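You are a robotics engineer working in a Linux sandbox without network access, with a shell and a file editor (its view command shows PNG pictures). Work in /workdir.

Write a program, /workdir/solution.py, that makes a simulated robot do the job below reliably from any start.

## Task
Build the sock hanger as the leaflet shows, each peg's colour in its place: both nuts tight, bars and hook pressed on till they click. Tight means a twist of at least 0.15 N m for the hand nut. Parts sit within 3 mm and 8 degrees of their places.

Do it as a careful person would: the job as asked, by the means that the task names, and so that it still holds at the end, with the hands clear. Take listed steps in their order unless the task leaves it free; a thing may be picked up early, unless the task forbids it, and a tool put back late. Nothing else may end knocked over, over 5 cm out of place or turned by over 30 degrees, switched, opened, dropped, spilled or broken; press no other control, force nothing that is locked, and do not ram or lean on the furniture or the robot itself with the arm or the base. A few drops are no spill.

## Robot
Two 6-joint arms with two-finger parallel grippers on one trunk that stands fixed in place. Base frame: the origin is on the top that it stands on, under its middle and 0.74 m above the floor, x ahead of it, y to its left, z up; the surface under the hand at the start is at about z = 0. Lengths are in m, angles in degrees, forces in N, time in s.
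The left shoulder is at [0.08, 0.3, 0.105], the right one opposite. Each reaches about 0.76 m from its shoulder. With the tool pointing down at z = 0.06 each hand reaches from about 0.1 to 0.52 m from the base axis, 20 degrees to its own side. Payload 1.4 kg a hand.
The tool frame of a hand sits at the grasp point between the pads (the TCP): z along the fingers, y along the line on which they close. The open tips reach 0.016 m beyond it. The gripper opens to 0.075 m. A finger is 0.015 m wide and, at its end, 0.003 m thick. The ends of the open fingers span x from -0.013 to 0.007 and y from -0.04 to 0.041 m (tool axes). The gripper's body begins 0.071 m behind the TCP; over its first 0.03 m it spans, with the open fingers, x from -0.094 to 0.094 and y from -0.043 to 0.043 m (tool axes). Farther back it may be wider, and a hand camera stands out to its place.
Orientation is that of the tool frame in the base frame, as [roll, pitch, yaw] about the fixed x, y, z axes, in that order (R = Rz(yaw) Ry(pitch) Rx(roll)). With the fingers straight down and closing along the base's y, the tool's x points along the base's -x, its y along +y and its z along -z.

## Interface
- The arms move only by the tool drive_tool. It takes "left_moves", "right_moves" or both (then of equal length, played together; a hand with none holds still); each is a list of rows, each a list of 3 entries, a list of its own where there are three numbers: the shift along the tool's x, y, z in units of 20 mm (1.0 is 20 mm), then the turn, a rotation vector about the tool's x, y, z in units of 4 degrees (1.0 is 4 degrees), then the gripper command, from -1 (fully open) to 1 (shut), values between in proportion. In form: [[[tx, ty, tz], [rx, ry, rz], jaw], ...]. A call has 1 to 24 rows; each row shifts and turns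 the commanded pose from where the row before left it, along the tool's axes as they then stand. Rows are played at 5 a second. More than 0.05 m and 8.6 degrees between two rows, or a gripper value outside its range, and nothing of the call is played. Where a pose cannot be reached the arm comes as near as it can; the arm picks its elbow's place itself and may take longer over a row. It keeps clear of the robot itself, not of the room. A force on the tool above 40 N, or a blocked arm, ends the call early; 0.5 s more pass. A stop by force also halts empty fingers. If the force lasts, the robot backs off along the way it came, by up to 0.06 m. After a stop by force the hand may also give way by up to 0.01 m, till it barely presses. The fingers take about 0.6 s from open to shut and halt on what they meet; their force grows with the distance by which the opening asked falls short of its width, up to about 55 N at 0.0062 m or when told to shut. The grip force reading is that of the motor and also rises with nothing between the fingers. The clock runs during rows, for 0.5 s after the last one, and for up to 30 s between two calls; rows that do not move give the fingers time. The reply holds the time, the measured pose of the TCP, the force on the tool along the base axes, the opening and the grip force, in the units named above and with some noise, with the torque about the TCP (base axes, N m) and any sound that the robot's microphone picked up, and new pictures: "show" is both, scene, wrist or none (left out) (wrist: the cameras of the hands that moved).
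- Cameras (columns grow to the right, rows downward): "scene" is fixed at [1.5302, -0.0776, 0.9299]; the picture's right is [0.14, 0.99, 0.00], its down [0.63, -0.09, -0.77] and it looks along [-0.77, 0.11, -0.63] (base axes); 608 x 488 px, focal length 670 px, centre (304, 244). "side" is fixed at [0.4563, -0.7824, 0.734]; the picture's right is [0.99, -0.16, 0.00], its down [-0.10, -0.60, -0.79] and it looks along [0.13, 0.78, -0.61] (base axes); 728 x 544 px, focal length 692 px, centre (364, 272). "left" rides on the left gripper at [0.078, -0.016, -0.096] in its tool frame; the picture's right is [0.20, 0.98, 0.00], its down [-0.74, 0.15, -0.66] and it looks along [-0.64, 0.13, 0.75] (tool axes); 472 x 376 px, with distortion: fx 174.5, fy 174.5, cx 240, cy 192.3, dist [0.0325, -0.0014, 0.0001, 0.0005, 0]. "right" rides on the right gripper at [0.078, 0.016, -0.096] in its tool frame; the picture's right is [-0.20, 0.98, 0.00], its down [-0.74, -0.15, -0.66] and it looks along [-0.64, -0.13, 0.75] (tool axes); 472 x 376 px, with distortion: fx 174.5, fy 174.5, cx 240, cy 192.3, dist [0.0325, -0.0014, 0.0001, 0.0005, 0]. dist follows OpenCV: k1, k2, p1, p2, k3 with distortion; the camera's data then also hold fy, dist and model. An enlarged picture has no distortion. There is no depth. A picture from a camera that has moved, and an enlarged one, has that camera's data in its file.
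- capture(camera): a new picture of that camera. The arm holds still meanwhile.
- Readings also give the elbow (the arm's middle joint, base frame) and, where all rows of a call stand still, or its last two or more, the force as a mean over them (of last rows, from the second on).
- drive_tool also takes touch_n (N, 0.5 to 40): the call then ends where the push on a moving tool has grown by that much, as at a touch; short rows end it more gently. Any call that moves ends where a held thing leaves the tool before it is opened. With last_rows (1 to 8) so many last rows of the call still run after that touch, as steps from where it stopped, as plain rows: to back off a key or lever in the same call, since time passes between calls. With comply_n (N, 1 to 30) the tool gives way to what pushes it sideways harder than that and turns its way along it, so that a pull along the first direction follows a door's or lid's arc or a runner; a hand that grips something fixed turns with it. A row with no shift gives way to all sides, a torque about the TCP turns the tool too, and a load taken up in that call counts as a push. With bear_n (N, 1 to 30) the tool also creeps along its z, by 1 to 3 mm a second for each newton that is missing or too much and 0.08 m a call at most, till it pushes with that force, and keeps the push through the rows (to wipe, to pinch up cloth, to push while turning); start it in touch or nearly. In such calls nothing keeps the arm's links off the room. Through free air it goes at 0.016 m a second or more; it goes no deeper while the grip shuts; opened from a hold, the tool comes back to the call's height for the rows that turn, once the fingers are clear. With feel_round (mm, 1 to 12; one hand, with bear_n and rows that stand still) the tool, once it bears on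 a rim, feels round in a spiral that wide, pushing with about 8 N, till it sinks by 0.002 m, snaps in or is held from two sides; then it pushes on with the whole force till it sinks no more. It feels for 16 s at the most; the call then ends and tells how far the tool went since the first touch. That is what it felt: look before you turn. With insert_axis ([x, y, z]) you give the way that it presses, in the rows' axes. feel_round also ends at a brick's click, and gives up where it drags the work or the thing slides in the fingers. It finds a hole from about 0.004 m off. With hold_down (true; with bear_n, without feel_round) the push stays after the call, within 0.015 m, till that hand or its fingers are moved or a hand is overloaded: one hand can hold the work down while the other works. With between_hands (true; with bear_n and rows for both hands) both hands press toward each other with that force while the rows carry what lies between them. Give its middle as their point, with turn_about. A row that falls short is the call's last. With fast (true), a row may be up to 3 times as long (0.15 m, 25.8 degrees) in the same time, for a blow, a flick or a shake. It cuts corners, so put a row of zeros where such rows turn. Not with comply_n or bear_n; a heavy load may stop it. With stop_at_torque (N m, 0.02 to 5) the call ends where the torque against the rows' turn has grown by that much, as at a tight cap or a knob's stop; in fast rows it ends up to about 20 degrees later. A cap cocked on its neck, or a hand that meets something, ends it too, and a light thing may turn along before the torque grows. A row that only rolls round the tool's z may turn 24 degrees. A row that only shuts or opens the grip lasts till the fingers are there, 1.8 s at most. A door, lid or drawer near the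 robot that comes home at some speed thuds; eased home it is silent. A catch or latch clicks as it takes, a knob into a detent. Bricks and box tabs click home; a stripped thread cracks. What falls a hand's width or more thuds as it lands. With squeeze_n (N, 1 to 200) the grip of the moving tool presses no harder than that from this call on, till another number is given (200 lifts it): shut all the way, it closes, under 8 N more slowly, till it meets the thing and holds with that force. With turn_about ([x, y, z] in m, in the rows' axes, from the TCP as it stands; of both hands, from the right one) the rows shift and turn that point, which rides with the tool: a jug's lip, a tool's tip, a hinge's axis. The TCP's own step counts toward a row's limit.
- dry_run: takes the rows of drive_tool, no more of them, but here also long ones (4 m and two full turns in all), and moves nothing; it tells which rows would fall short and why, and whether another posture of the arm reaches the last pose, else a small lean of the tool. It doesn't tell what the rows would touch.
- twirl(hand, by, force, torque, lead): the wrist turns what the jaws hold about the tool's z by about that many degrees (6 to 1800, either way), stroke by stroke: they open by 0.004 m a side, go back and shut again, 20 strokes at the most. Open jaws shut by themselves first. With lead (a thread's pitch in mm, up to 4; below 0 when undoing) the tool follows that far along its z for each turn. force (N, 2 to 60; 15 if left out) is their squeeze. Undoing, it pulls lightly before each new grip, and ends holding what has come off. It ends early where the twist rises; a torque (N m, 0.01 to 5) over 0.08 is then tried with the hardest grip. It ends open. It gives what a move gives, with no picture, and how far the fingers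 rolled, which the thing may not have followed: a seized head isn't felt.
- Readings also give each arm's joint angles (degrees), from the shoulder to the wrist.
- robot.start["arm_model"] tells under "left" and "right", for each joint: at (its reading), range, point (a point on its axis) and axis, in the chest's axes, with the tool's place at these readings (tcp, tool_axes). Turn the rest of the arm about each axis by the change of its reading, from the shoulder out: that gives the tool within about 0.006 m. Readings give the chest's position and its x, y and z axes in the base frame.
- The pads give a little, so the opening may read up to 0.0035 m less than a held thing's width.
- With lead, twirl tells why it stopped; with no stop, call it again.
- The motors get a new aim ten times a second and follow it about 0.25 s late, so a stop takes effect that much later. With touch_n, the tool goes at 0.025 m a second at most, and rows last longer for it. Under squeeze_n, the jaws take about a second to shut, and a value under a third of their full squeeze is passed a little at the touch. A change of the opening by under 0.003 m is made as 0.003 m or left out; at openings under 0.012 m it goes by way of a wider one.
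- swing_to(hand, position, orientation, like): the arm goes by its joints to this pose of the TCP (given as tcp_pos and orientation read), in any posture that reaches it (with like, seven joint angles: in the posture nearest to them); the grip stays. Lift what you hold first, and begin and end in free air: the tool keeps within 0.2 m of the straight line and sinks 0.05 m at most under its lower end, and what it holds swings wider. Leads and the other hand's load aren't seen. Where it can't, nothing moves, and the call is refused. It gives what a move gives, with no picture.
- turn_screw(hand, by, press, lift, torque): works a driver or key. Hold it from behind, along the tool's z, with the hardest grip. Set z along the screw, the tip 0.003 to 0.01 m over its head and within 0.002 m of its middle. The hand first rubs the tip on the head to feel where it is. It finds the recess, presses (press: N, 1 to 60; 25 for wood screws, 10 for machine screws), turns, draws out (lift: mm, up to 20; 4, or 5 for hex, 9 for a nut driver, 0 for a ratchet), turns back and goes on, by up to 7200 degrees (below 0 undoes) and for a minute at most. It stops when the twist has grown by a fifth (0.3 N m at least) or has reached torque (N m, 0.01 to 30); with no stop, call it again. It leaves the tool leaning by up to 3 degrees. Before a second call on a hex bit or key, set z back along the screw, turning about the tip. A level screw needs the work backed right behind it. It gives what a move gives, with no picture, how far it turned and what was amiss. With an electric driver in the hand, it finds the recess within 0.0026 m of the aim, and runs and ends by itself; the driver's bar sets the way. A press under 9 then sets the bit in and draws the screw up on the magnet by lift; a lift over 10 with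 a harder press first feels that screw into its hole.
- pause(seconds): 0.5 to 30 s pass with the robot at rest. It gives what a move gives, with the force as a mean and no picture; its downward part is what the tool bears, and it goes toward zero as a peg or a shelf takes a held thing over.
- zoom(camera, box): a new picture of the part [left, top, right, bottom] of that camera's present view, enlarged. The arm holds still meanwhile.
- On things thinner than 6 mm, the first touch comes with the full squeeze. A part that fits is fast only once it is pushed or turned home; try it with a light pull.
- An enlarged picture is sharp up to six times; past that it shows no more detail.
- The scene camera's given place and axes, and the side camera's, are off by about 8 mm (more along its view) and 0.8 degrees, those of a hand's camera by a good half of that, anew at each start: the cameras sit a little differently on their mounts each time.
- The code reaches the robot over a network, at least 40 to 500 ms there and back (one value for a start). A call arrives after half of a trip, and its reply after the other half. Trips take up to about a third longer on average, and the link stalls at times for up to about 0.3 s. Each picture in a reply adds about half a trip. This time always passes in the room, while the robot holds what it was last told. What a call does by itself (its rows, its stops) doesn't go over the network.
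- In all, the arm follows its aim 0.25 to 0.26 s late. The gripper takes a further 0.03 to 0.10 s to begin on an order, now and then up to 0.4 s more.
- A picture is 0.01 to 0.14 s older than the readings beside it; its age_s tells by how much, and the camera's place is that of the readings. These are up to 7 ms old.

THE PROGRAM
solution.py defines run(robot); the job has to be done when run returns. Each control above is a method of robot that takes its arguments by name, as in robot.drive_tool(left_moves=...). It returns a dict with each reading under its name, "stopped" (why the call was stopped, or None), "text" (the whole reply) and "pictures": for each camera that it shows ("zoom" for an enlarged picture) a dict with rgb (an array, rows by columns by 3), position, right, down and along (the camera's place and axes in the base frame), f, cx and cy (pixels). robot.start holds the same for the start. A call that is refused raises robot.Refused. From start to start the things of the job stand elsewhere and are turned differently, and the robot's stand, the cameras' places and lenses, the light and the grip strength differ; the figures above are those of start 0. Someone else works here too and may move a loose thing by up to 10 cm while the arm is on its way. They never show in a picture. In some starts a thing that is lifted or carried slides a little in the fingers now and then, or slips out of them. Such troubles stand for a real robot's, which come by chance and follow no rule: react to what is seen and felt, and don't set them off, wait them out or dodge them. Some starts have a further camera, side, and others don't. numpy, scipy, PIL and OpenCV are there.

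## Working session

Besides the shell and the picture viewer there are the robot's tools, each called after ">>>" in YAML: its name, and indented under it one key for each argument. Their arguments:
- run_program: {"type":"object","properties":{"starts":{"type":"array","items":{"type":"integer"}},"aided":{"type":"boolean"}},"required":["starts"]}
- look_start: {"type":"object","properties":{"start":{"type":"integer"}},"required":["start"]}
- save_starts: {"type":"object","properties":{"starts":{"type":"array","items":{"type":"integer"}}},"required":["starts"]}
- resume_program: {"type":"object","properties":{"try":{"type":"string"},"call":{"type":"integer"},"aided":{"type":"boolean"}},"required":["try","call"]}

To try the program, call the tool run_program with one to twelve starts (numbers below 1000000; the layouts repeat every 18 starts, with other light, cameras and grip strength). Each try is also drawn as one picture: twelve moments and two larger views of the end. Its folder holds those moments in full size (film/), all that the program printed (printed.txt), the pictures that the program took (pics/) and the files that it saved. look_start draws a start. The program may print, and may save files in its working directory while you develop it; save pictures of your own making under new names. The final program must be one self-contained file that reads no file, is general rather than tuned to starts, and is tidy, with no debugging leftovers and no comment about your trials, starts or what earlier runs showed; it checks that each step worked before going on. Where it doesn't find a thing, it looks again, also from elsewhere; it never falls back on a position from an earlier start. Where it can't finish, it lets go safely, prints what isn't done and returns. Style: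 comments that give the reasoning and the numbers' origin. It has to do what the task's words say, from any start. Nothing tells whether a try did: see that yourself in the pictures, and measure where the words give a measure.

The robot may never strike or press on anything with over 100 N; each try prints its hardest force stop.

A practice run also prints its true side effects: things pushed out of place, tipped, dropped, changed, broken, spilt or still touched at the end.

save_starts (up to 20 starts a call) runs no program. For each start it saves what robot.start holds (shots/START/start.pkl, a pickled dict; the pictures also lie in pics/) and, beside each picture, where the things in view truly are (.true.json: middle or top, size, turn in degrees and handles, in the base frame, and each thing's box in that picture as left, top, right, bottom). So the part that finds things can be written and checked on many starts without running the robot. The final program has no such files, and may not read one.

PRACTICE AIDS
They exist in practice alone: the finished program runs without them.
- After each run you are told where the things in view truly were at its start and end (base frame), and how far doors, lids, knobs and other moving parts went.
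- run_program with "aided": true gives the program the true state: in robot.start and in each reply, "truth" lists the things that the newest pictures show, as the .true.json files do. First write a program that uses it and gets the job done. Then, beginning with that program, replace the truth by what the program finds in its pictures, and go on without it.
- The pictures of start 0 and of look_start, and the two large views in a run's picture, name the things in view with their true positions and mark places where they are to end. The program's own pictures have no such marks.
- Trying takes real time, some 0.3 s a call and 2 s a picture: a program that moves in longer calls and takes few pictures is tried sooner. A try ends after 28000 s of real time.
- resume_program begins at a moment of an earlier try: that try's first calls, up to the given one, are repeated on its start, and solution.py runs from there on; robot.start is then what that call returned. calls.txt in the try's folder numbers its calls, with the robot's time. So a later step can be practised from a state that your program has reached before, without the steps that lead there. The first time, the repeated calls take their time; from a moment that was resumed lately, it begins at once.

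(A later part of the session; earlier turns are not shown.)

```bash
cd /workdir && sed -n 330,704p src/80_handling.py
```

```text
            way = self.plan([part], self.pivots(part), holds, self.spots('bar', rot_y(math.pi), 6, 2 * MM))
            if way[0] < 80:
                return way
        axis = unit(np.cross(T[:3, 2 if 10 * DEG < lean < 150 * DEG else 0], UP))  # a bar is to roll about its length
        ends = ends + self.relays(part.name)
        for angle, lift, cost in ((70, 13, 30), (60, 6, 40)):  # the more it is turned, the lower the hand's body hangs
            ends += self.spots(part.name, rot_exp(axis * min(angle * DEG, lean)) @ T[:3, :3], cost, lift * MM)
        lying = T[:3, :3] if abs(lean - 90 * DEG) < 12 * DEG else rot_exp(axis * (lean - 90 * DEG)) @ T[:3, :3]
        way = self.plan([part], ends, holds, self.spots(part.name, lying, 6, 2 * MM))
        if way[0] > 80:
            holds = fallen_holds(part, range(-36, 37, 12), range(-42, 67, 6))
            way = min(way, self.plan([part], self.spots(part.name, T[:3, :3], 70, 2 * MM)[::-7], holds), key=lambda way: way[0])
        return way

    def way(self, parts, ends):
        """The next leg for one of the parts (arm, start, hold and end), or nothing if there is none."""
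        standing, way = [part for part in parts if upright(part)], (math.inf,)
        if standing:
            name = standing[0].name
            way = self.plan(standing, ends, HOLDS[name])
            if way[0] > FAIR_COST.get(name, 8):
                way = self.plan(standing, ends, HOLDS[name], self.relays(name))
        for part in parts:
            if len(way) == 1 and not (part in standing and station_of(part).entry):
                way = self.righting(part, ends)
        return way[1:]

    def easiest(self, arm, stations):
        """The station at which the load, as it now is in the hand, can be left with least strain."""
        hold = Hold(inv(arm.load.T), arm.width)
        rough = self.strain(arm, np.reshape([station.world() @ hold.T for station in stations], (-1, 1, 4, 4)))
        likely = [stations[i] for i in np.argsort(rough + [station.cost for station in stations])[:100]]
        _, station = best_of([(-math.inf, None)] + [(-self.full_strain(arm, each, hold) - each.cost, each) for each in likely])
        if station is None:
            raise Trouble(f'there is no place to leave the {arm.load}')
        return station

    # --- taking

    def attach(self, arm, part, hold):
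        """The pads centre the part and square it up; along their faces it stays as it lay."""
        miss = pose_step(part.world() @ hold.reach, arm.hand.T) * (1, 0, 1, 0, 1, 0)
        part.T, part.parent, arm.load, arm.held = inv(step_pose(hold.T, miss)), arm.hand, part, arm.width

    def detach(self, arm, parent):
        part, arm.load = arm.load, None
        part.T, part.parent = inv(parent.world()) @ part.world(), parent
        arm.bear()

    def carrying(self, arm, T):
        """The tool's pose that has the load at T."""
        return T @ inv(arm.load.T)

    def grip(self, arm, part, hold, hard=True):
        """The part is found again from just above it, as it may have been moved meanwhile."""
        self.travel(arm, arm.hover(part.world() @ hold.reach), hold.opening)
        region = cube((part.world() @ hold.T)[:3, 3], 0.06)
        if part.parent is self.tray:
            free, part.cov = [part], spread((2, 2, 0.5), (0.3, 0.3, 1.5)) if lean_of(part.T) < 0.5 * DEG else spread(2, 3)
        else:  # a bar that is not yet pressed home can turn by some 3 degrees on its tenon
            free, part.cov, self.spine.cov = [part, self.spine], spread((0.3, 0.3, 0.8), (1, 1, 2)), spine_doubt()
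        if not self.keep(self.look(arm, region, free, part), part):
            raise Trouble(f'the {part} is not where it was')
        T = part.world() @ hold.reach
        arm.slide(arm.raised(T, 5 * MM))
        self.keep(self.look(arm, region, attempts=2))
        arm.settle(T)
        say('  grip', (arm.hand.T - T)[:3, 3] @ KIT[:3, :3] * 1e3)
        arm.set_jaws(0, 7)  # slowly at first, or a long part that the jaws turn is flung round
        if hard:
            arm.set_jaws(0, 200)
        if not -4.2 * MM < arm.width - hold.width < 3 * MM:  # the pads give by up to 3.5 mm
            raise Trouble(f'the jaws did not close on the {part}')

    def take(self, arm, start, hold):
        """A peg can wedge in its slot and take the tray along. So it is drawn out in a grip so light that it
        can turn between the pads, and by stages; if the hand stays behind, it is let down again."""
        part, stages = start.part, (0.018, 0.036) if start.entry > 0.03 else ()
        self.grip(arm, part, hold, hard=not stages)
        self.attach(arm, part, hold)
        T = arm.hand.T
        for height in stages:
            arm.slide(shift(z=height) @ T)
            say('  lift', height, (arm.hand.T - T)[:3, 3] @ KIT[:3, :3] * 1e3, pose_step(T, arm.hand.T)[3:] / DEG, arm.force)
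            if np.linalg.norm(pose_step(T, arm.hand.T)[3:]) > 4 * DEG:
                arm.slide(T, 0.3, free=False)
                self.detach(arm, start.base)
                raise Trouble(f'the {part} sticks in its slot')
        arm.slide(shift(z=start.rise) @ T if start.entry else arm.raised(T, start.rise))
        if stages:
            arm.set_jaws(0, 200)

    # --- placing

    def watch(self, arm, base, point, doubt=1.0, cameras=1, pressed=False):
        """Finds the load in the hand, and the hand against what is to take it."""
        part, holders = arm.load, base.chain()[:-2]
        base.cov = spread(0.2, (0.1, 0.1, 0.25))
        self.spine.cov = spine_doubt(part) + pressed * spread((0, 0, 1.4), (1, 0.25, 0))
        self.tray.cov = spread((0.2, 0.2, 1.4), 0.05)
        firm, loose = spread(doubt, doubt), slid(part, 5, 9) + spread(1, 1)
        free = [part] + (holders or [self.tray] * pressed)
        for part.cov, attempts in ((firm, 1), (loose, 2 if pressed else 4)):
            fit = self.look(arm, cube(point, 0.045), free, part, cameras, pressed, attempts)
            if not pressed and not fit.shows(part, 0.75, fit.views[0]):
                fit = fit.insist(part, [firm] + 4 * [loose])
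            if fit.agrees() and fit.shows(part, 0.6):
                return fit
            fit.undo()
        raise Trouble(f'the {part} is not seen in the hand')

    def eased(self, arm, T):
        """The tool's pose that has the load at T. A peg's tip has so much play that the peg may lean
        about it, if that eases the arm."""
        if arm.load.name not in COLOURS:
            return self.carrying(arm, T)
        tip, axis = shift(z=-PEG_LENGTH * MM), arm.load.T[1, :3]
        leans = np.array([0, -1, 1, -2, 2, -3, 3, -4, 4, -5, 5, -6, 6])
        tools = np.array([self.carrying(arm, T @ tip @ pose(rot_exp(axis * lean * DEG)) @ inv(tip)) for lean in leans])
        return tools[np.argmin(self.strain(arm, tools[:, None]) + (leans / (1.5 + abs(axis[0]))) ** 2)]

    def enter(self, arm, end):
        """Lowers the load a little way into its place. Each move scatters by about as much as the
        parts have play, so it may take some tries. The arm is so soft that a miss does no harm,
        and a look shows by how much it missed."""
        part, base, aside, mark = arm.load, end.base, np.zeros(2), np.zeros(2)
        tip = -PEG_LENGTH * MM * UP * (part.name in COLOURS)
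        mouth = apply(base.world() @ end.goal, 0.5 * end.entry * UP)
        shallow = end.entry - end.drop < 0.01
        deep = 6 * MM if shallow else 3.5 * MM  # a part that is let go less far in can tip off

        def over(height):
            """The load keeps the lean that it needs at 7 mm and above."""
            T = self.eased(arm, base.world() @ shift(*aside + mark, end.entry + max(height, 7 * MM)) @ end.goal)
            return shift(*base.world()[:3, 2] * min(height - 7 * MM, 0)) @ T

        def stands():
            return apply(inv(base.world()) @ part.world(), tip) - apply(end.goal, tip) - end.entry * UP

        def peck(cameras):
            """Where the load is seen to get. The joints trail by about as much as it is to go in, so the aim is
            lowered till the hand has come down, and again if the load is seen to stick near the mouth."""
            for depth in (7, 10, 12, 15) if shallow else (7, 11, 15):
                arm.nudge(over(-depth * MM), free=False)
                if stands()[2] < -3.5 * MM or depth == 15:
                    say('  read', stands() * 1e3)
                    fit = self.watch(arm, base, mouth, cameras=cameras, pressed=True)
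                    seen = stands()
                    say('  peck', depth, 'seen', seen * 1e3, pose_step(base.world() @ end.goal, part.world())[3:] / DEG, 'base', pose_step(fit.priors[-1], fit.free[-1].T) * MMD)
                    fit.undo()
                    if not -deep < seen[2] < -0.7 * MM:
                        break
            return seen

        self.travel(arm, over(APPROACH))
        self.keep(self.watch(arm, base, mouth, 2.5, cameras=1 + (part.name == 'bar')))  # the hand's camera sees a bar end on
        if end.entry == 0:
            return arm.slide(over(-MM), 0.3, free=False)
        for attempt in range(18):
            # A view can be off by 2 mm, so later tries use all cameras, and their mark spirals outward.
            cameras, mark = 1 + (attempt > 0), 0.65 * MM * math.sqrt(max(attempt - 2, 0)) * rot_z(2.4 * attempt)[:2, 0]
            arm.nudge(over(7 * MM))
            if attempt % 4 == 1 or attempt == 0 or part.name in COLOURS:
                self.keep(self.watch(arm, base, mouth, cameras=cameras))
            say('  over', stands() * 1e3, 'aside', aside * 1e3, 'roll', round(rot_log(self.spine.T[:3, :3])[0] / DEG, 1), 'crook', round(crook(arm.q) / DEG))
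            seen = peck(cameras)
            if seen[2] < 0.5 * MM - deep:
                break
            aside -= np.clip(seen[:2] - mark, -3 * MM, 3 * MM) * max(0.6 - 0.1 * attempt, 0.3)
        else:
            raise Trouble(f'the {part} did not go in')
        if not shallow:
            T = self.carrying(arm, end.world())
            arm.slide(T if arm.kin.margin(arm.joints(T)) > 0 else self.eased(arm, end.world()), 0.3, free=False)
        say('  down', pose_step(base.world() @ end.goal, part.world()) * MMD, arm.force)

    def leave(self, arm, end):
        """Sets the load in its place, lets it go and looks at it."""
        part = arm.load
        self.enter(arm, end)
        self.detach(arm, end.base)
        part.T = end.goal.copy()
        if isinstance(end, Pivot):
            arm.set_jaws(0, 7)
            arm.follow(arm.joints(end.sweep(arm.hand.T, 40)), 0.35, free=False)
            part.T = end.spot.goal @ shift(y=0.01)
        self.back_off(arm, opening_for(arm.held + 2 * MM))
        self.check(arm, part)

    def back_off(self, arm, opening):
        """Opens and rises; drawing back too, unless the hand's camera would then catch on something."""
        arm.bear()
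        arm.set_jaws(max(opening, arm.width))
        ways = [arm.hover(arm.hand.T, back * MM) for back in (8, 3, -2, -7)]
        gaps = [self.gaps(arm, arm.line(arm.hand.T, T)[1:], arm.width, reach=6 * MM).min() for T in ways]
        with contextlib.suppress(Trouble):
            arm.slide(ways[np.argmax(np.array(gaps) - 0.3 * MM * np.arange(len(ways)))])

    def check(self, arm, part):
        """Looks whether a part that was just let go sits about where it is thought to."""
        loose = [self.spine] if self.spine in part.chain() else []
        part.cov = spread((1, 1, 4), 1.5) if loose else standing(1.5, 2) if lean_of(part.T) < DEG else spread(2, 4)
        self.spine.cov = spine_doubt(part)
        fit = self.look(arm, cube(apply(part.world(), part.shape.middle), 0.06), [part] + loose, part)
        say(part.name, pose_step(fit.priors[-1 - len(loose)], part.T) * MMD, 'spine', pose_step(shift(z=.088), self.spine.T) * MMD)
        if not self.keep(fit, part):
            raise Trouble(f'the {part} is not where it was left')

    def sits(self, part, end):
        """Whether a part is at an end: nuts and push fits stay up on their mates till they are driven home."""
        miss = pose_step(end.base.world() @ end.goal, part.world())
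        if part.name == 'nut':
            miss[3:] = lean_of(inv(end.base.world()) @ part.world()), 0, 0
        slack = 3 * MM if end.entry else 8 * MM  # the task allows 3 mm and 8 degrees; on the mat it matters less
        level = -4 * MM < miss[2] < PROUD.get(part.name, 3) * MM
        return level and np.hypot(*miss[:2]) < slack and np.linalg.norm(miss[3:]) < 8 * DEG

    # --- mishaps

    def lower(self, arm):
        """Lowers whatever the hand still holds till it touches, so that it can be let go. The joints' friction
        can pass for a touch, so a stop counts only where something is known to be near."""
        with contextlib.suppress(Trouble):
            for _ in range(8 if arm.load else 0):
                T = arm.load.world()
                arm.slide(shift(z=-T[2, 3] - arm.load.shape.lowest(T[2, :3])) @ arm.hand.T, 0.3, free=False, touch_n=6)
                if self.gaps(arm, arm.joints()[None], arm.width, load=arm.load).min() < 6 * MM:
                    break
        if arm.load is not None:
            self.detach(arm, ROOM)

    def unload(self, arm, start=None):
        """Draws the load clear of things and leaves it where it can be taken anew, if need be just as it
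        hangs or as it lay before. Returns whether it was then seen there."""
        part = arm.load
        back = [Station(start.base, start.goal)] if start and start.entry == 0 else []
        try:
            for _ in range(5):
                if self.gaps(arm, arm.joints()[None], arm.width, load=part).min() < 6 * MM:
                    arm.slide(arm.raised(arm.hand.T, 0.015), 0.3)
            level = [station for station in back if lean_of(station.goal) < DEG]
            self.leave(arm, self.easiest(arm, level + self.relays(part.name)))
            return True
        except Trouble as trouble:
            trouble.report()
            say('TROUBLE2', trouble)
        with contextlib.suppress(Trouble):
            if arm.load is not None:
                rots = [(inv(self.tray.T) @ thing.world())[:3, :3] for thing in [part] + back]
                spot = self.easiest(arm, back + [spot for rot in rots for spot in self.spots(part.name, rot)])
                self.travel(arm, self.carrying(arm, shift(z=APPROACH) @ spot.world()))
        self.lower(arm)
        self.back_off(arm, opening_for(arm.held + 0.01))
        return False

    def relocate(self, part):
        """Finds a part anew; it may be in its place, or part of the way in."""
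        heights = np.arange(PROUD.get(part.name, 1)) * MM
        seats = [(end.base, shift(z=height) @ end.goal) for end in self.ends[part] for height in heights]
        self.refind(part, seats + [(part.parent, part.T)])

    def bring(self, parts, ends):
        """Brings one of the parts to one of the ends, whatever goes wrong on the way, and returns it."""
        begun = []
        for _ in range(24):
            for part, end in itertools.product(parts, ends):
                if self.sits(part, end):
                    part.T, part.parent, self.ends[part] = inv(end.base.world()) @ part.world(), end.base, ends
                    return part
            way = self.way(begun, ends) or self.way([part for part in parts if part not in begun], ends)
            if not way:
                raise Trouble(f'neither arm can take the {parts[0]} to its place')
            arm, start, hold, end = way
            part = start.part
            begun, self.ends[part] = [part], ends
            try:
                self.rest(self.other(arm))
                self.take(arm, start, hold)
                self.leave(arm, end)
                if hold not in HOLDS[part.name] or (end in ends and not self.sits(part, end)):
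                    self.relocate(part)  # it may have toppled either way
            except Trouble as trouble:
                trouble.report()
                say('TROUBLE', trouble)
                hold.cost += 2  # so that the same mishap isn't met again and again
                if arm.load is None:
                    self.back_off(arm, hold.opening)
                    self.relocate(part)
                elif not self.unload(arm, start):
                    self.relocate(part)
        raise Trouble(f'the {parts[0]} did not get to its place')

    def restore(self, part):
        """Makes sure that a part which was brought to its place is still there."""
        self.relocate(part)
        self.bring([part], self.ends[part])

    # --- pressing

    def press_hold(self, arm, part, urge):
        """A hold in which the arm is at ease and, the more so the greater the urge, strong."""
        def merit(hold):
            strain = self.full_strain(arm, Station(part.parent, part.T, -APPROACH, part=part), hold)
            if strain == math.inf:
                return -strain
            return urge * arm.strength(arm.joints(part.world() @ hold.T), inv(hold.T)[:3, 3]) - strain - hold.cost

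        best, hold = best_of([(merit(hold), hold) for hold in PRESS_HOLDS[part.name]])
        if best == -math.inf:
            raise Trouble(f'the {arm.side} arm can\'t get at the {part} to press it')
        say('press', arm.side, part.name, tilt(hold.T)[:2], round(best, 1), arm.strength(arm.joints(part.world() @ hold.T), inv(hold.T)[:3, 3]), round(crook(arm.joints(part.world() @ hold.T)) / DEG))
        return hold

    def press(self, team, urge):
        """Each arm of a team pushes its part home till it snaps; meanwhile the other one bears down
        a little as a counterweight."""
        pushes, holds = {}, {arm: self.press_hold(arm, part, urge) for arm, part in team.items()}
        for arm in self.arms:
            if arm not in team:
                self.rest(arm)
        try:
            for arm, part in team.items():
                self.grip(arm, part, holds[arm])
                pushes[part] = Push(arm, apply(part.world(), 0.005 * UP), wrap(yaw_of(part.T), math.pi))
            for force in (1.5, 4):  # both arms sink the tray together, by steps
                for push in pushes.values():
                    push.to(force)
            for part, push in pushes.items():
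                push.home(part in self.fast)
            for force in (1.5, 0):
                for push in pushes.values():
                    push.to(force)
        finally:
            self.fast |= {part for part, push in pushes.items() if push.snapped}
            for arm in team:
                arm.bear()
                arm.set_jaws(holds[arm].opening)
            for arm in team:
                self.back_off(arm, holds[arm].opening)

    # --- turning

    def stroke(self, arm, nut, stud):
        """The longest clockwise stroke round a nut, as tool poses about the foot of its stud.
        The wrist can't stand upright this far out, so the slanting hand has to swing round the stud."""
        headings = math.degrees(math.atan2(*(stud - arm.kin.base)[1::-1])) + np.arange(90, -91, -3)
        best = []
        for tilt in range(45, 66, 4):
            tools = np.array([grasp(np.array([0, 0, PLATE + 11]), heading, tilt) for heading in headings])
            joints = arm.joints(shift(*stud) @ tools)
            free = (arm.kin.margin(joints) > 5 * DEG) & (crook(joints) > 42 * DEG)  # a straighter arm scatters in height
            if free.any():
                gaps = self.gaps(arm, joints[free], NUT_OPENING, [nut] + self.other(arm).bodies(), reach=0.012)
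                free[free] = gaps.min(1) > 4 * MM
            for run in np.split(np.arange(len(tools)), np.nonzero(np.diff(free))[0] + 1):
                if free[run[0]] and len(run) > len(best) + 1:
                    best = tools[run]
        return best

    def turn(self, arm, tools, squeeze, pace, **options):
        """One stroke: grips, turns, opens and swings back. Returns how far it turned, and whether the twist stopped it."""
        arm.settle(tools[0], 2 * MM, 4)
        arm.set_jaws(0, squeeze)
        if abs(arm.width - 0.0205) > 2.5 * MM:  # its head is 22 mm wide, and the pads give
            arm.set_jaws(NUT_OPENING)
            raise Trouble('the jaws did not close on the nut')
        start = arm.hand.T
        arm.bear(1.2 * UP)  # else the scatter in height could lift the light hanger off its cradle
        reply = arm.follow(arm.joints(tools @ inv(tools[0]) @ start), pace, free=False, **options)
        turned = -yaw_of(arm.hand.T @ inv(start))
        say('  turn', squeeze, round(turned / DEG), arm.width, reply['stopped'], [k for k in reply if k.startswith('stop')])
        arm.bear()
        arm.set_jaws(NUT_OPENING)
        arm.follow(arm.joints(tools[:max(2, round(turned / (3 * DEG)) + 1)][::-1]), 1.25)
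        return turned, 'the torque grew' in str(reply['stopped'])
```

```bash
cd /workdir && cat src/85_job.py
```

```text
# ---------------------------------------------------------------- the job

def stations(base, goals, entry=0, drops=(0,)):
    """Ends for a part. Letting it go higher up (mm), to slide down the rest, is a last resort."""
    return [Station(base, goal, entry * MM, drop * MM, drop / 7) for goal in goals for drop in drops]


ANY_TURN = range(0, 360, 20)


class Job(Handling):
    # --- the leaflet

    def fit_leaflet(self, cameras, doubt):
        self.leaflet.cov = doubt
        region = cube(apply(self.leaflet.world(), self.leaflet.shape.middle), (0.23, 0.23, 0.16))
        fit = self.fit([(camera, region) for camera in cameras], [self.leaflet], self.things, 2)
        say('leaflet', pose_step(KIT, self.leaflet.world()) * MMD)
        return fit

    def see_leaflet(self, arm, doubt):
        """The hand's camera is so near the board that its view may not fit; then the fixed ones have to do."""
        return any(self.keep(self.fit_leaflet(cameras, doubt), self.leaflet, 0.55)
                   for cameras in (self.fixed + [arm.camera], self.fixed))

    def check_leaflet_held(self, arm):
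        """The board is too thin for the jaws' reading to tell, and it may slide in them. The views can't
        tell that from an error of the arm, so the arm isn't calibrated by them."""
        for doubt in (slid(self.leaflet, 6, 5) + spread(3, 1), spread(20, 8)):
            fit = self.fit_leaflet(self.fixed, doubt)
            T = self.leaflet.world()
            fit.undo()
            if fit.agrees() and fit.shows(self.leaflet, 0.55) and T[2, 3] > 0.008:
                self.leaflet.T = inv(arm.hand.T) @ T
                return
        raise Trouble('the leaflet is not seen in the hand')

    def carry_leaflet(self, arm, hold, goal):
        """It is carried slowly and nearly upright, as it hangs from the grip by a long lever."""
        leaflet, start = self.leaflet, self.leaflet.T
        arm.slide(start @ hold.reach)
        arm.settle(start @ hold.reach, tries=2)
        arm.set_jaws(0, 200)
        self.attach(arm, leaflet, hold)
        arm.bear(-2.75 * UP, apply(leaflet.T, (0, -0.085, 0.08)))  # its weight, at its centre of mass
        arm.slide(self.carrying(arm, shift(z=0.03) @ start), 0.3, free=False)
        self.check_leaflet_held(arm)
        self.travel(arm, shift(z=0.06) @ goal @ hold.T, pace=0.45, room=0.025, lean=18 * DEG)
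        self.check_leaflet_held(arm)
        arm.slide(self.carrying(arm, shift(z=0.02) @ goal), 0.3)
        arm.slide(self.carrying(arm, shift(z=-0.006) @ goal), 0.2, free=False)
        arm.bear()
        arm.nudge(arm.hand.T, free=False)  # so that the hand doesn't sink on as it opens
        self.detach(arm, ROOM)
        leaflet.T = goal.copy()

    def shift_leaflet(self, arm, hold, goal):
        """Whatever happens, the hand leaves along the board, as any other way would push it off its place."""
        self.travel(arm, self.leaflet.T @ hold.hover, hold.opening)
        if not self.see_leaflet(arm, standing(5, 1)):
            raise Trouble('the leaflet is not where it was')
        if self.leaflet_home is None:
            self.leaflet_home = self.leaflet.T
        try:
            self.carry_leaflet(arm, hold, goal)
        finally:
            self.lower(arm)
            arm.set_jaws(hold.opening)
            arm.slide(arm.hand.T @ inv(hold.T) @ hold.hover)
        if not self.see_leaflet(arm, standing(6, 2)):
            raise Trouble('the leaflet is not where it was left')

    def refind_leaflet(self):
        last, steps = self.leaflet.world(), self.random.standard_normal((60, 3)) * np.linspace(0, 1, 60)[:, None]
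        guesses = poses(turns(2, yaw_of(last) + 15 * DEG * steps[:, 2]), (last[:3, 3] + 0.06 * steps) * (1, 1, 0))
        self.things.remove(self.leaflet)
        if self.find_leaflet(self.fixed, 0.55, guesses):
            return True
        self.things.append(self.leaflet)
        return False

    def parking(self):
        """Places on the table's corner beside the left arm, with the leaflet's centre of mass 5 cm inside the edges."""
        return [pose(rot_z(turn * DEG), apply(self.arms[0].base(), (x, y, 0)) * (1, 1, 0)) @ shift(y=0.085)
                for turn, x, y in ((11, 0.152, 0.568), (15, 0.15, 0.575))]

    def move_leaflet(self, goals):
        """Brings it to one of the goals, the first if it can be; the limits are well inside the task's 5 cm and 30 degrees."""
        arm = self.arms[0]
        ends, relays = ([Station(ROOM, T, 0.045, cost=2 * rank) for rank, T in enumerate(Ts)] for Ts in (goals, self.parking()))
        self.rest(self.other(arm))
        for _ in range(6):
            way = self.plan([self.leaflet], ends, HOLDS['leaflet'], arms=[arm])
            if len(way) == 1:
                way = self.plan([self.leaflet], ends, HOLDS['leaflet'], relays, [arm])
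            if len(way) == 1:
                break
            *_, hold, end = way
            try:
                self.shift_leaflet(arm, hold, end.goal)
            except Trouble as trouble:
                trouble.report()
                say('TROUBLE', trouble)
                hold.cost += 2
                if not self.refind_leaflet():
                    continue
            miss = pose_step(end.goal, self.leaflet.T)
            if end in ends and np.linalg.norm(miss[:2]) < 0.02 and abs(miss[5]) < 6 * DEG:
                return
        raise Trouble('the leaflet could not be moved')

    # --- the steps

    def read_leaflet(self):
        cameras = self.fixed
        for attempt in range(3):
            if attempt:
                cameras = self.look_across()
                self.see_leaflet(self.arms[0], standing(10, 3))
            self.colours = next(filter(None, map(self.read_colours, cameras)), None)
            if self.colours:
                return
        raise Trouble('the leaflet can\'t be read')

    def park_leaflet(self):
        """The leaflet stands between the right arm and the tray, so it waits beside the left arm."""
        self.move_leaflet(self.parking())

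    def return_leaflet(self):
        """If it stood very askew, at the end of the arm's reach, it is set back a little straighter."""
        straighter = pose(rot_z(-0.5 * yaw_of(inv(self.tray.T) @ self.leaflet_home)))
        self.move_leaflet([self.leaflet_home, self.leaflet_home @ shift(y=-0.09) @ straighter @ shift(y=0.09)])
        self.leaflet_home = None

    def set_out_nuts(self):
        """Once the bars are on, an arm gets at a nut only in the gap between the inner bars, on its own side."""
        nuts = self.named('nut', self.tray)
        for x, y in ((20, 100), (0, -100)):
            nut = min(nuts, key=lambda nut: np.hypot(*(nut.T[:2, 3] / MM - (x, y))))
            nuts.remove(nut)
            if np.hypot(*(nut.T[:2, 3] / MM - (x, y))) > 15:
                self.bring([nut], stations(self.tray, places(x, y, MAT_TOP, ANY_TURN)))

    def put_bars(self):
        """Two looks at the tray calibrate the right arm first. Then the bars go on from the far end."""
        clues = []
        for x in (-0.02, 0.2):
            clues += self.hand_clues(self.arms[1:], apply(self.tray.T, (x, 0, 0.05)), 0.13, clues)
        self.bars = [self.bring(self.named('bar', self.tray), stations(self.spine, places(x, 0, 0), TENON_HEIGHT, [3]))
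                     for x in (-TENONS[1], -TENONS[0], TENONS[0], TENONS[1])]

    def press_home(self, team):
        """Presses till each part has clicked, each time in a stronger hold, and looks at them."""
        for attempt in range(4):
            try:
                self.press(team, 0.5 * (1 + attempt))
                self.refit_tray()
                for arm, part in team.items():
                    part.T[2, 3] = self.ends[part][0].goal[2, 3] if part in self.fast else part.T[2, 3]
                    part.T[:3, :3] = rot_z(round(yaw_of(part.T) / math.pi) * math.pi)
                    self.check(arm, part)
            except Trouble as trouble:
                trouble.report()
                say('TROUBLE', trouble)
                for part in set(team.values()) - self.fast:
                    self.restore(part)
            if self.fast.issuperset(team.values()):
                return
        raise Trouble('no click was heard')

    def press_bars(self):
        """The spine would tip in its cradle if an outer bar were pressed alone."""
        left, right = self.arms
        for team in ({right: self.bars[3], left: self.bars[0]}, {right: self.bars[2]}, {right: self.bars[1]}):
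            self.press_home(team)

    def put_post(self):
        self.bring(self.named('post', self.tray), stations(self.spine, places(0, 0, 0), STUD_HEIGHT, [1]))

    def tighten(self, nut):
        """Runs a nut down in a light grip, counting the turns, and then twists it in a hard one till the
        wrist feels twice the twist that is asked for. The pads hold about 0.01 N m for each newton."""
        def stud():
            return shift(*apply(self.spine.world(), (math.copysign(STUD * MM, nut.T[0, 3]), 0, 0)))

        stroke, arm = max(((self.stroke(arm, nut, stud()[:3, 3]), arm) for arm in self.arms), key=lambda pair: len(pair[0]))
        if len(stroke) < 8:
            raise Trouble('neither arm can turn the nut')
        to_go, stops, squeeze = (nut.T[2, 3] / MM - PLATE - 0.3) * 2 * math.pi, [], 40  # the pitch is 1 mm
        self.rest(self.other(arm))
        self.travel(arm, arm.hover(stud() @ stroke[0]), NUT_OPENING)
        try:
            for count in range(int(10 * 360 / (3 * len(stroke)))):
                if count % 5 == 0 or stops:
                    nut.cov, self.spine.cov = spread((0.3, 0.3, 1), 0.3), spine_doubt()
                    self.keep(self.look(arm, cube(nut.world()[:3, 3], 0.06), [nut, self.spine]))
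                    say('nut', nut.T[:3, 3] * 1e3, round(to_go / DEG))
                if to_go > 0:
                    turned, _ = self.turn(arm, stud() @ stroke, 15, 1.25)
                else:
                    turned, stopped = self.turn(arm, stud() @ stroke, squeeze, 0.8, stop_at_torque=0.3)
                    stops.append(stopped)
                    squeeze += 5 * (to_go < -200 * DEG and not stopped)
                    if stops[-2:] == [True, True] or sum(stops) == 3:  # a single stop could be the joints' friction
                        self.fast.add(nut)
                        return
                to_go -= turned
                nut.T[2, 3] = max(PLATE * MM, nut.T[2, 3] - turned / (2 * math.pi) * MM)
        finally:
            self.back_off(arm, NUT_OPENING)
            self.refit_tray()

    def put_nut(self, side):
        ends = stations(self.spine, places(side * STUD, 0, PLATE, ANY_TURN), STUD_HEIGHT - PLATE, [10])
        nut = self.bring(self.named('nut', self.tray), ends)
        for _ in range(3):
            try:
                self.tighten(nut)
            except Trouble as trouble:
                trouble.report()
                say('TROUBLE', trouble)
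                self.restore(nut)
            if nut in self.fast:
                return
        raise Trouble('the nut did not get tight')

    def put_pegs(self, group):
        """A peg hangs in its eye by its head, so it can be let go a few millimetres above its place."""
        for x, y in EYES[group]:
            base, goals = self.spine, places(x, 0, 0)
            if y:
                base = min(self.bars, key=lambda bar: abs(bar.T[0, 3] - x * MM))
                goals = places(0, y * np.sign(base.T[0, 0]), BEAM)
            self.bring(self.named(self.colours[group], self.tray), stations(base, goals, PEG_LENGTH, (4, 11, 18, 25)))

    def put_hook(self):
        ends = stations(self.spine, places(0, 0, COLUMN_TOP, [0]), POST_TOP - COLUMN_TOP, [5])
        self.press_home({self.arms[0]: self.bring(self.named('hook', self.tray), ends)})

    def clear_hands(self):
        for arm in self.arms:
            self.rest(arm)

    def look_over(self):
        """With the hands clear, makes sure that each part is still in its place."""
        self.clear_hands()
        region = apply(self.spine.world(), cube((0, 0, 0.02), (0.19, 0.1, 0.08)))
        self.spine.cov = spread(0.7, (2.5, 0.2, 0.2))
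        self.keep(self.fit([(camera, region) for camera in self.fixed], [self.spine], self.kit()))
        for part in self.strays([part for part in self.ends if self.spine in part.chain()], region):
            self.restore(part)
        self.clear_hands()

    def give_up(self):
        """Leaves things as tidy as they can be left; one failure doesn't keep it from the rest."""
        for arm in self.arms:
                if arm.load is not None:
                    self.unload(arm)
            if self.leaflet_home is not None:
                self.return_leaflet()
            self.clear_hands()

    def steps(self):
        """The leaflet goes back before the hook goes on, as the hook would stand in its way."""
        return [('finding the things', self.survey),
                ('reading the leaflet', self.read_leaflet),
                ('moving the leaflet aside', self.park_leaflet),
                ('setting out the nuts', self.set_out_nuts),
                ('setting the bars on the spine', self.put_bars),
                ('pressing the bars home', self.press_bars),
                ('setting the post on the studs', self.put_post),
                ('the first nut', lambda: self.put_nut(1)),
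                ('the second nut', lambda: self.put_nut(-1)),
                ('the outer bars\' pegs', lambda: self.put_pegs(0)),
                ('the inner bars\' pegs', lambda: self.put_pegs(1)),
                ('the spine\'s pegs', lambda: self.put_pegs(2)),
                ('looking the hanger over', self.look_over),
                ('putting the leaflet back', self.return_leaflet),
                ('the hook', self.put_hook),
                ('the last look', self.look_over)]


def run(robot):
    job = Job(robot)
    steps = job.steps()
    try:
        while steps:
            steps[0][1]()
            steps.pop(0)
        print('The hanger is built.')
    except Exception as trouble:  # whatever it is, the hands are not to be left holding something
        print(f'Stopped, as {trouble}. Not done:', ', '.join(what for what, _ in steps))
        job.give_up()
```

```bash
cd /workdir && cat dev/tv.sh; cat dev/e33.py; ls runs | grep 056; ls runs/056_start0 | head; for s in 0 6 7 16 10; do echo "== $s"; grep -n "TROUBLE" runs/056_start$s/trace.txt | cut -c1-160 | head -20; done
```

```text
tv () 
{ 
    awk -v a="$2" -v b="$3" '{n=substr($1,2)+0} n>=a&&n<=b' runs/$1/trace.txt | grep -v "  read\|  push\|\] cpu\| locate \|  turn" | awk '{k=$1; if($3=="fit"){if($0~/BAD/&&n[k]++<1)print} else print}' | cut -c1-${4:-190}
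}
# bars only: some are turned over on purpose, some let fall, to exercise the recovery
def main(rb):
    c=Job(rb); rb.cell=c
    rng=np.random.default_rng(int(abs(sum(rb.start['right_tcp_pos'])*1e5))+SEED); state={'jaw':None,'done':set(),'k':0}
    _attach=Handling.attach; _play=Arm.play; _bring=Handling.bring; _leave=Handling.leave; _rel=Handling.relocate
    def attach(self,arm,part,hold):
        _attach(self,arm,part,hold)
        if part.name=='bar' and id(part) not in state['done']:
            state[id(part)]=(arm.hand.T[:3,3].copy(),rng.uniform(.02,.07))
        state['done'].add(id(part))
    class R:
        Refused=rb.Refused
        def __init__(s,k,jaw): s.k,s.jaw=k,jaw
        def swing_to(s,**kw): return rb.swing_to(**kw)
        def drive_tool(s,**kw):
            for key in kw:
                if key.endswith('_moves'):
                    for row in kw[key][-2:]: row[2]=s.jaw
            return rb.drive_tool(**kw)
    def play(self,aims,**o):
        p=self.load; doom=state.get(id(p)); aims=list(aims)
        if doom and len(aims)>1:
            d=np.linalg.norm((self.base()@self.kin.tool(np.array([q+self.bend(q) for q in aims])))[:,:3,3]-doom[0],axis=1)
            if d.max()>doom[1]:
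                k=int(np.argmax(d>doom[1])); del state[id(p)]; jaw=1-2*(self.held+.012)/FULL_OPENING
                self.robot=R(k,jaw)
                try: _play(self,aims[:k+2],**o)
                finally: self.robot=rb
                self.jaw=jaw; self.load=None; p.T,p.parent=p.world(),ROOM; self.bear()
                say('DROP',p.name,round(doom[1]*1e3),(pose_step(c.tray.T,p.T)[:3]*1e3).round())
                raise Trouble(f'the {p.name} was let fall')
        return _play(self,aims,**o)
    def bring(self,parts,ends):
        if parts[0].name=='bar':
            state['k']+=1
            if FLIP[state['k']-1]:
                b=min(parts,key=lambda b:b.T[0,3]); state['done'].add(id(b)); b.T=b.T@pose(rot_y(math.pi),(0,0,BEAM*MM)); parts=[b]; say('FLIP')
        return _bring(self,parts,ends)
    def leave(self,arm,end):
        if isinstance(end,Pivot): say('PIVOT',end.pitch,end.slope,(end.spot.goal[:3,3]*1e3).round(),round(yaw_of(end.spot.goal)/DEG))
        return _leave(self,arm,end)
    def relocate(self,part):
        _rel(self,part); T=inv(c.tray.T)@part.world(); say('FOUND',(T[:3,3]*1e3).round(),'lean',round(lean_of(T)/DEG),'yaw',round(math.atan2(T[1,1],T[0,1])/DEG)-90)
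    _follow=Arm.follow
    def follow(self,path,pace=1.0,free=True,**o):
        r=_follow(self,path,pace,free,**o)
        if pace==.35:
            say('SWEPT',r['stopped'],self.width,self.force); c.snap(c.fixed[0],cube(self.hand.T[:3,3],.16))
        return r
    Handling.attach,Arm.play,Handling.bring,Handling.leave,Handling.relocate,Arm.follow=attach,play,bring,leave,relocate,follow
    FLIP=rng.permutation([1,1,0,0])
    if type(rb.r).__name__=='Mock':
        c=known_survey(rb); c.colours=COLOURS; left,right=c.arms
        left.slide(shift(z=0.04) @ left.hand.T); right.slide(shift(0, -0.01, 0.03) @ right.hand.T); c.rest(right)
        stages(c,'parked','loose')
    else: stages(c,None,'loose')
    say('summary',len([l for l in LINES if 'TROUBLE' in l]),'troubles')
SEED=0
run=guarded(main,1)
056_start0
056_start1
056_start10
056_start13
056_start14
056_start16
056_start17
056_start3
056_start4
056_start6
056_start7
056_start9
calls.txt
cp_loose.pkl
cp_parked.pkl
cp_read.pkl
cp_ready.pkl
cp_staged.pkl
film
film.png
log.pkl
pics
== 0
321:[127 209s] TROUBLE the right arm would not move (it found no way there; nothing moved)
358:[149 248s] TROUBLE the right arm would not move (it found no way there; nothing moved)
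464:[224 354s] TROUBLE the bar is not seen in the hand
465:[224 354s] TROUBLE2 there is no place to leave the bar
579:[285 455s] TROUBLE the bar slipped from the fingers
705:[322 504s] TROUBLE the bar is not seen in the hand
706:[322 504s] TROUBLE2 there is no place to leave the bar
824:[374 575s] TROUBLE the bar was let fall
958:[482 704s] TROUBLE the bar is not where it was left
1039:[533 766s] TROUBLE the bar was let fall
== 6
185:[92 156s] TROUBLE the bar was let fall
319:[202 301s] TROUBLE the bar is not where it was left
439:[231 345s] TROUBLE the bar is not where it was
609:[317 484s] TROUBLE the jaws did not close on the bar
744:[355 544s] TROUBLE the bar is not seen in the hand
745:[355 544s] TROUBLE2 there is no place to leave the bar
801:[404 621s] TROUBLE the bar is not where it was left
927:[459 697s] TROUBLE the bar was let fall
1067:[522 850s] TROUBLE no free way for the right arm
1068:[523 882s] TROUBLE2 there is no place to leave the bar
1115:[550 983s] TROUBLE no free way for the right arm
1116:[550 983s] TROUBLE2 there is no place to leave the bar
1163:[579 1100s] TROUBLE no free way for the right arm
1164:[579 1100s] TROUBLE2 there is no place to leave the bar
1211:[606 1209s] TROUBLE no free way for the right arm
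1212:[606 1209s] TROUBLE2 there is no place to leave the bar
1259:[633 1317s] TROUBLE no free way for the right arm
1260:[633 1317s] TROUBLE2 there is no place to leave the bar
1307:[660 1424s] TROUBLE no free way for the right arm
1308:[660 1424s] TROUBLE2 there is no place to leave the bar
== 7
313:[140 213s] TROUBLE the bar is not seen in the hand
314:[140 213s] TROUBLE2 there is no place to leave the bar
400:[182 276s] TROUBLE the bar is not seen in the hand
401:[182 276s] TROUBLE2 there is no place to leave the bar
668:[206 361s] TROUBLE the bar is not where it was
937:[234 435s] TROUBLE the jaws did not close on the bar
1109:[263 467s] TROUBLE the bar is not seen in the hand
1111:[267 491s] TROUBLE2 the left arm was stopped: stopped in row 21 (left hand): the force on the tool passed its limit at 43 N (the readings are from after th
1764:[496 827s] TROUBLE the bar was let fall
1857:[549 875s] TROUBLE the bar was let fall
== 16
260:[138 209s] TROUBLE the bar is not seen in the hand
261:[138 209s] TROUBLE2 there is no place to leave the bar
429:[242 341s] TROUBLE the bar was let fall
500:[291 386s] TROUBLE the bar was let fall
632:[403 508s] TROUBLE the bar is not where it was left
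== 10
209:[76 124s] TROUBLE the nut is not seen in the hand
232:[81 134s] TROUBLE2 the nut is not seen in the hand
400:[114 193s] TROUBLE the nut is not seen in the hand
451:[138 225s] TROUBLE the nut is not seen in the hand
474:[143 233s] TROUBLE2 the nut is not seen in the hand
1028:[352 533s] TROUBLE the bar was let fall
1102:[405 580s] TROUBLE the bar was let fall
1176:[461 636s] TROUBLE the jaws did not close on the bar
```

```bash
cd /workdir && cat src/70_cell.py
```

```text
# ---------------------------------------------------------------- the workplace

def cube(middle, half):
    return np.asarray(middle) + np.array(list(np.ndindex(2, 2, 2))) * 2 * np.asarray(half) - half


def spaced(path, step):
    """The same path of joints in even steps."""
    done = np.r_[0, np.cumsum(np.linalg.norm(np.diff(path, axis=0) * (1, 1, 1, 0.6, 0.6, 0.4), axis=1) + 1e-9)]
    marks = np.linspace(0, done[-1], int(done[-1] / step) + 3)
    return np.transpose([np.interp(marks, done, column) for column in path.T])


def relaxed(path, faults):
    """Bends a path, like a taut string, away from where it has faults (Gauss-Newton)."""
    for turn in range(26):
        path = spaced(path, max(5 - 0.17 * turn, 2.2 - 0.02 * turn) * DEG)
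        trials = path[1:-1, None] + 0.002 * np.eye(7, 6, -1)
        miss = faults(trials.reshape(-1, 6)).reshape(len(trials), 7, -1) + 4 * MM
        if turn > 15 and miss.max() < 2.5 * MM:
            break
        weight = (miss[:, :1] > 0) / np.sqrt(1 + np.sum(miss[:, :1] > 0, 2, keepdims=True))
        rates = (miss[:, 1:] - miss[:, :1]) / 0.002 * weight
        bend = np.diff(np.eye(len(path)), 2, axis=0)
        tension = 0.002 * np.kron(bend.T @ bend + 0.01 * np.eye(len(path)), np.eye(6))[6:-6, 6:-6]
        pull = (rates @ (miss[:, :1] * weight).transpose(0, 2, 1)).ravel() + 0.002 * (bend.T @ bend @ path)[1:-1].ravel()
        step = np.linalg.solve(block_diag(*(rates @ rates.transpose(0, 2, 1))) + tension + 0.001 * np.eye(len(pull)), pull)
        path[1:-1] -= np.clip(step, -5 * DEG, 5 * DEG).reshape(-1, 6)
    return path


class Cell:
    """All that is known of the workplace, with the means to look at it and to move in it."""

    # Postures in which an arm is well out of the other one's way.
    HOME = {'left': np.array([-6, -25, 75, 76, 0, 0]) * DEG, 'right': np.array([-45, 20, 55, 80, 0, 0]) * DEG}

    def __init__(self, robot):
        self.robot, pictures = robot, robot.start['pictures']
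        self.arms = [Arm(robot, side) for side in ('left', 'right')]
        self.fixed = [Camera(name, pictures[name], Frame(camera_pose(pictures[name]), spread((8, 8, 14), 0.8)))
                      for name in ('scene', 'side') if name in pictures]
        self.stand = [Frame(np.eye(4), shape=TRUNK_SHAPE, name='trunk')] + [arm.foot for arm in self.arms]
        self.things, self.random = [], np.random.default_rng(0)
        self.missed = []  # things that are being looked for, and may yet be where they were

    def add(self, name, T, parent=ROOM):
        self.things.append(Frame(T, None, parent, SHAPES[name], name))
        return self.things[-1]

    def other(self, arm):
        return self.arms[arm is self.arms[0]]

    def kit(self):
        return [thing for thing in self.things if thing.name != 'leaflet']

    def scene(self):
        return self.things + self.stand + [body for arm in self.arms for body in arm.bodies()]

    # --- looking

    def snap(self, camera, points=None):
        """An enlarged picture of the region that holds these points (the whole view if left out)."""
        arm = next((arm for arm in self.arms if arm.camera is camera), None)
        if arm and crook(arm.q) < 40 * DEG:
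            self.robot.pause(seconds=0.8)  # an outstretched arm quivers after a move
        box = [0, 0, *map(int, camera.size)] if points is None else camera.box_round(points)
        picture = self.robot.zoom(camera=camera.name, box=box)['pictures']['zoom']
        if arm:
            q = arm.kin.joints(camera_pose(picture) @ inv(arm.told_mount))
            arm.set_joints(q if np.all(np.abs(q - arm.q) < 2 * DEG) else arm.q)
        return View(picture, camera.frame)

    def refit_tray(self):
        """The tray slides a little under side loads, and more if something catches on it."""
        region = apply(self.tray.T, cube((0, 0, 0.06), (0.3, 0.12, 0.06)))
        views = [self.snap(camera, region) for camera in self.fixed]
        for doubt, tries in ((4, 1), (15, 4), (40, 6)):
            self.tray.cov = standing(doubt, doubt / 4)
            fit = Fit(views, self.kit(), self.scene(), [self.tray]).solve(tries)
            say('tray', pose_step(fit.priors[0], self.tray.T) * MMD)
            if fit.agrees():
                return
            fit.undo()

    def fit(self, shots, free, bodies, attempts=4):
        """Takes pictures (each shot is a camera and a region), and fits the `free` frames to them, and with
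        these the cameras and hands concerned. If the views don't bear that out, it waits till all is still
        and tries harder with new ones, then looks whether the tray has slid, then doubts the hands."""
        views = [self.snap(*shot) for shot in shots]
        eyes = [view.eye for view in views]
        arms = {arm: arm.cov for arm in self.arms if any(arm.hand in frame.chain() for frame in eyes + bodies)}
        free = [arm.hand for arm in arms] + [camera.frame for camera in self.fixed if camera.frame in eyes] + free
        unsure = any(np.trace(arm.hand.cov[:3, :3]) > (8 * MM) ** 2 for arm in arms)
        for attempt in range(attempts if arms else 2):
            if attempt == 1:
                self.robot.pause(seconds=1.5)
                views = [self.snap(*shot) for shot in shots]
            if attempt == 2:
                self.refit_tray()
            if attempt == 3:
                views = views + [self.snap(arm.camera) for arm in arms if arm.camera.frame in eyes]
                for arm in arms:
                    arm.trust(arm.cov + arm.first_cov)
            fit = Fit(views, bodies, self.scene(), free).solve(5 if attempt or unsure else 1)
            if fit.agrees():
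                return fit
            fit.undo()
        for arm, cov in arms.items():
            arm.trust(cov)
        return fit

    def keep(self, fit, body=None, least=0.4):
        """Undoes a fit that is not borne out or doesn't show the body. Else the hands and the fixed cameras
        are calibrated by it, though not beyond some tenths of a millimetre, as the shapes have their faults."""
        if not (fit.agrees() and fit.shows(body, least)):
            fit.undo()
            return False
        for arm in self.arms:
            if arm.hand in fit.free:
                info = np.linalg.inv(fit.cov_of(arm.hand) + spread(0.25, 0.1)) + 0.02 * np.linalg.inv(arm.hand.cov)
                arm.learn_place(fit.priors[fit.free.index(arm.hand)], np.linalg.inv(info))
        for camera in self.fixed:
            if camera.frame in fit.free:
                camera.frame.cov = fit.cov_of(camera.frame) + spread((0.3, 0.3, 1), 0.02)
        return True

    def find_mount(self, arm):
        """The fingers, open and nearly shut, show where the camera truly sits on the hand."""
        tip = cube((-0.02, 0, -0.012), (0.032, 0.014, 0.034))
        for opening in (FULL_OPENING, 0.02):
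            arm.set_jaws(opening)
            tips = np.concatenate([apply(finger.world(), tip) for finger in arm.fingers])
            fit = Fit([self.snap(arm.camera, tips)], arm.fingers, self.scene(), [arm.camera.frame]).solve()
            if fit.support()[0] < 0.4:
                fit.undo()
                return False
            arm.camera.frame.cov = fit.cov + spread(0.4, 0.1)
        return True

    # --- moving

    def gaps(self, arm, joints, opening, ignore=(), load=None, reach=0.03):
        """The gap from each point of an arm and its load to all else, for a batch of true joints."""
        tools, links = arm.layout(joints)
        skin = arm.skin(opening)
        if load is not None:
            skin = np.r_[skin, apply(load.T, SKINS[load.name])]
        points = skin @ tools[:, :3, :3].transpose(0, 2, 1) + tools[:, None, :3, 3]
        shoulder, upper = links[:, :1], unit(links[:, 3:4] - links[:, :1])
        along = np.clip(np.sum((points - shoulder) * upper, 2, keepdims=True), 0, UPPER_ARM)
        own = np.linalg.norm(points - shoulder - along * upper, axis=2) - LINK_RADIUS - 8 * MM
        of_skin = np.minimum(np.minimum(points[..., 2], own), reach)
        of_links = np.full(links.shape[:2], reach + LINK_RADIUS)
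        low, high = points.min(1), points.max(1)
        for body in self.scene() + self.missed:
            if body in ignore or body is arm.load or body in arm.bodies():
                continue
            T = body.world()
            corners = apply(T, cube(body.shape.middle, (body.shape.high - body.shape.low) / 2))
            near = np.nonzero(np.all((high > corners.min(0) - reach) & (low < corners.max(0) + reach), 1))[0]
            if len(near):
                of_skin[near] = np.minimum(of_skin[near], body.shape.gap(apply(inv(T), points[near]), reach))
            if body.name == 'corners' or (body is not arm.foot and corners[:, 2].max() > 0.135):
                of_links = np.minimum(of_links, body.shape.gap(apply(inv(T), links), reach + LINK_RADIUS))
        if load is not None and load.shape.radius > 0.15:  # it moves with the arm, so it may come 1 cm nearer to it
            T = tools @ load.T
            to_load = load.shape.gap((links - T[:, None, :3, 3]) @ T[:, :3, :3], reach + LINK_RADIUS)
            of_links = np.minimum(of_links, to_load + 0.01)
        return np.c_[of_skin, of_links - LINK_RADIUS]

    def route(self, arm, goal, opening, room, lean=math.pi):
        """A path of true joints that keeps `room` from things (near its ends, what these have)
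        and leans the hand by no more than `lean`; None if none is found."""
        start = arm.joints()
        ends = np.array([start, goal])
        had, tips = self.gaps(arm, ends, opening, load=arm.load, reach=room), arm.kin.tool(ends)
        least, play = np.minimum(had.min(0) - MM, 4 * MM), min(4 * DEG, *arm.kin.margin(ends))

        def faults(joints):
            """By how much each demand is missed, in metres or, for angles, as an arc of 0.2 m."""
            tools = arm.kin.tool(joints)
            away = np.linalg.norm(tools[:, None, :3, 3] - tips[:, :3, 3], axis=2)
            need = np.minimum(room, (had.min(1) - 4 * MM + 0.12 * away).min(1))
            leaning = np.arccos(np.clip((tools[:, :3, :3] @ tips[0, 2, :3])[:, 2], -1, 1))
            return np.c_[np.maximum(need[:, None], least) - self.gaps(arm, joints, opening, load=arm.load, reach=room + 6 * MM),
                         0.2 * (leaning - lean), 0.2 * (play - 2 * DEG - arm.kin.margin(joints))]

        # Drawing the shoulder back raises the hand from any posture. Plain arches come first, then bent
        # ones, which may miss the demands by a little more each time.
        arches = [np.array([start, start - back, goal - back, goal]) for back in np.outer((0, 6, 12, 22), np.eye(6)[1] * DEG)]
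        for k, arch in enumerate(arches + arches[::-1]):
            path = spaced(arch if k < len(arches) else relaxed(arch, faults), 1.5 * DEG)
            allowed = max(MM, (k - 3) * max(1.2 * MM, 0.13 * had.min()))
            if all(faults(path[i::5]).max() < allowed for i in range(min(5, len(path)))):
                return path
        return None

    def draw_back(self, arm):
        """Draws a load out from under things, level and toward the wrist, if that way is free."""
        T = shift(*-0.06 * unit((arm.hand.T[:3, 2] + 0.3 * (arm.hand.T[:3, 3] - arm.kin.base)) * (1, 1, 0))) @ arm.hand.T
        path = arm.line(arm.hand.T, T)
        if arm.load is None or arm.kin.margin(path).min() <= 0 or self.gaps(arm, path[1:], arm.width, load=arm.load).min() <= MM:
            return False
        arm.slide(T, 0.4)
        return True

    def travel(self, arm, T, opening=None, pace=1.0, room=0.018, lean=math.pi):
        """Goes round things to a tool pose or a posture. The room allows for an arm that cuts corners."""
        goal = arm.joints(T) if np.ndim(T) == 2 else T
        if arm.kin.margin(goal) < -3 * DEG:
            raise Trouble(f'out of the {arm.side} arm\'s reach')
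        for attempt in range(4):
            path = self.route(arm, goal, max(arm.width, opening or 0), room, lean)
            if path is not None:
                break
            if attempt == 3 or not self.draw_back(arm):
                raise Trouble(f'no free way for the {arm.side} arm')
        if opening is not None:
            arm.jaw = 1 - 2 * opening / FULL_OPENING
        ahead = path
        for _ in range(3):
            stopped = arm.follow(ahead, pace)['stopped']
            if not stopped:
                return
            # A laden arm can trail so far that it counts as blocked. If it meets no force, it goes on more slowly.
            at, pace = np.abs(path - arm.joints()).max(1).argmin(), 0.6 * pace
            if 'blocked' not in stopped or np.linalg.norm(arm.force) > 8:
                break
            ahead = np.r_[[arm.joints()], path[at:]]
        if arm.load is not None:  # it goes back the way it came, as there may be nothing under it here
            arm.follow(np.r_[[arm.joints()], path[at::-1]], pace)
        raise Trouble(f'the {arm.side} arm was stopped: {stopped}')

    def rest(self, arm):
        if np.abs(arm.joints() - self.HOME[arm.side]).max() > 3 * DEG:
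            self.travel(arm, self.HOME[arm.side])
```

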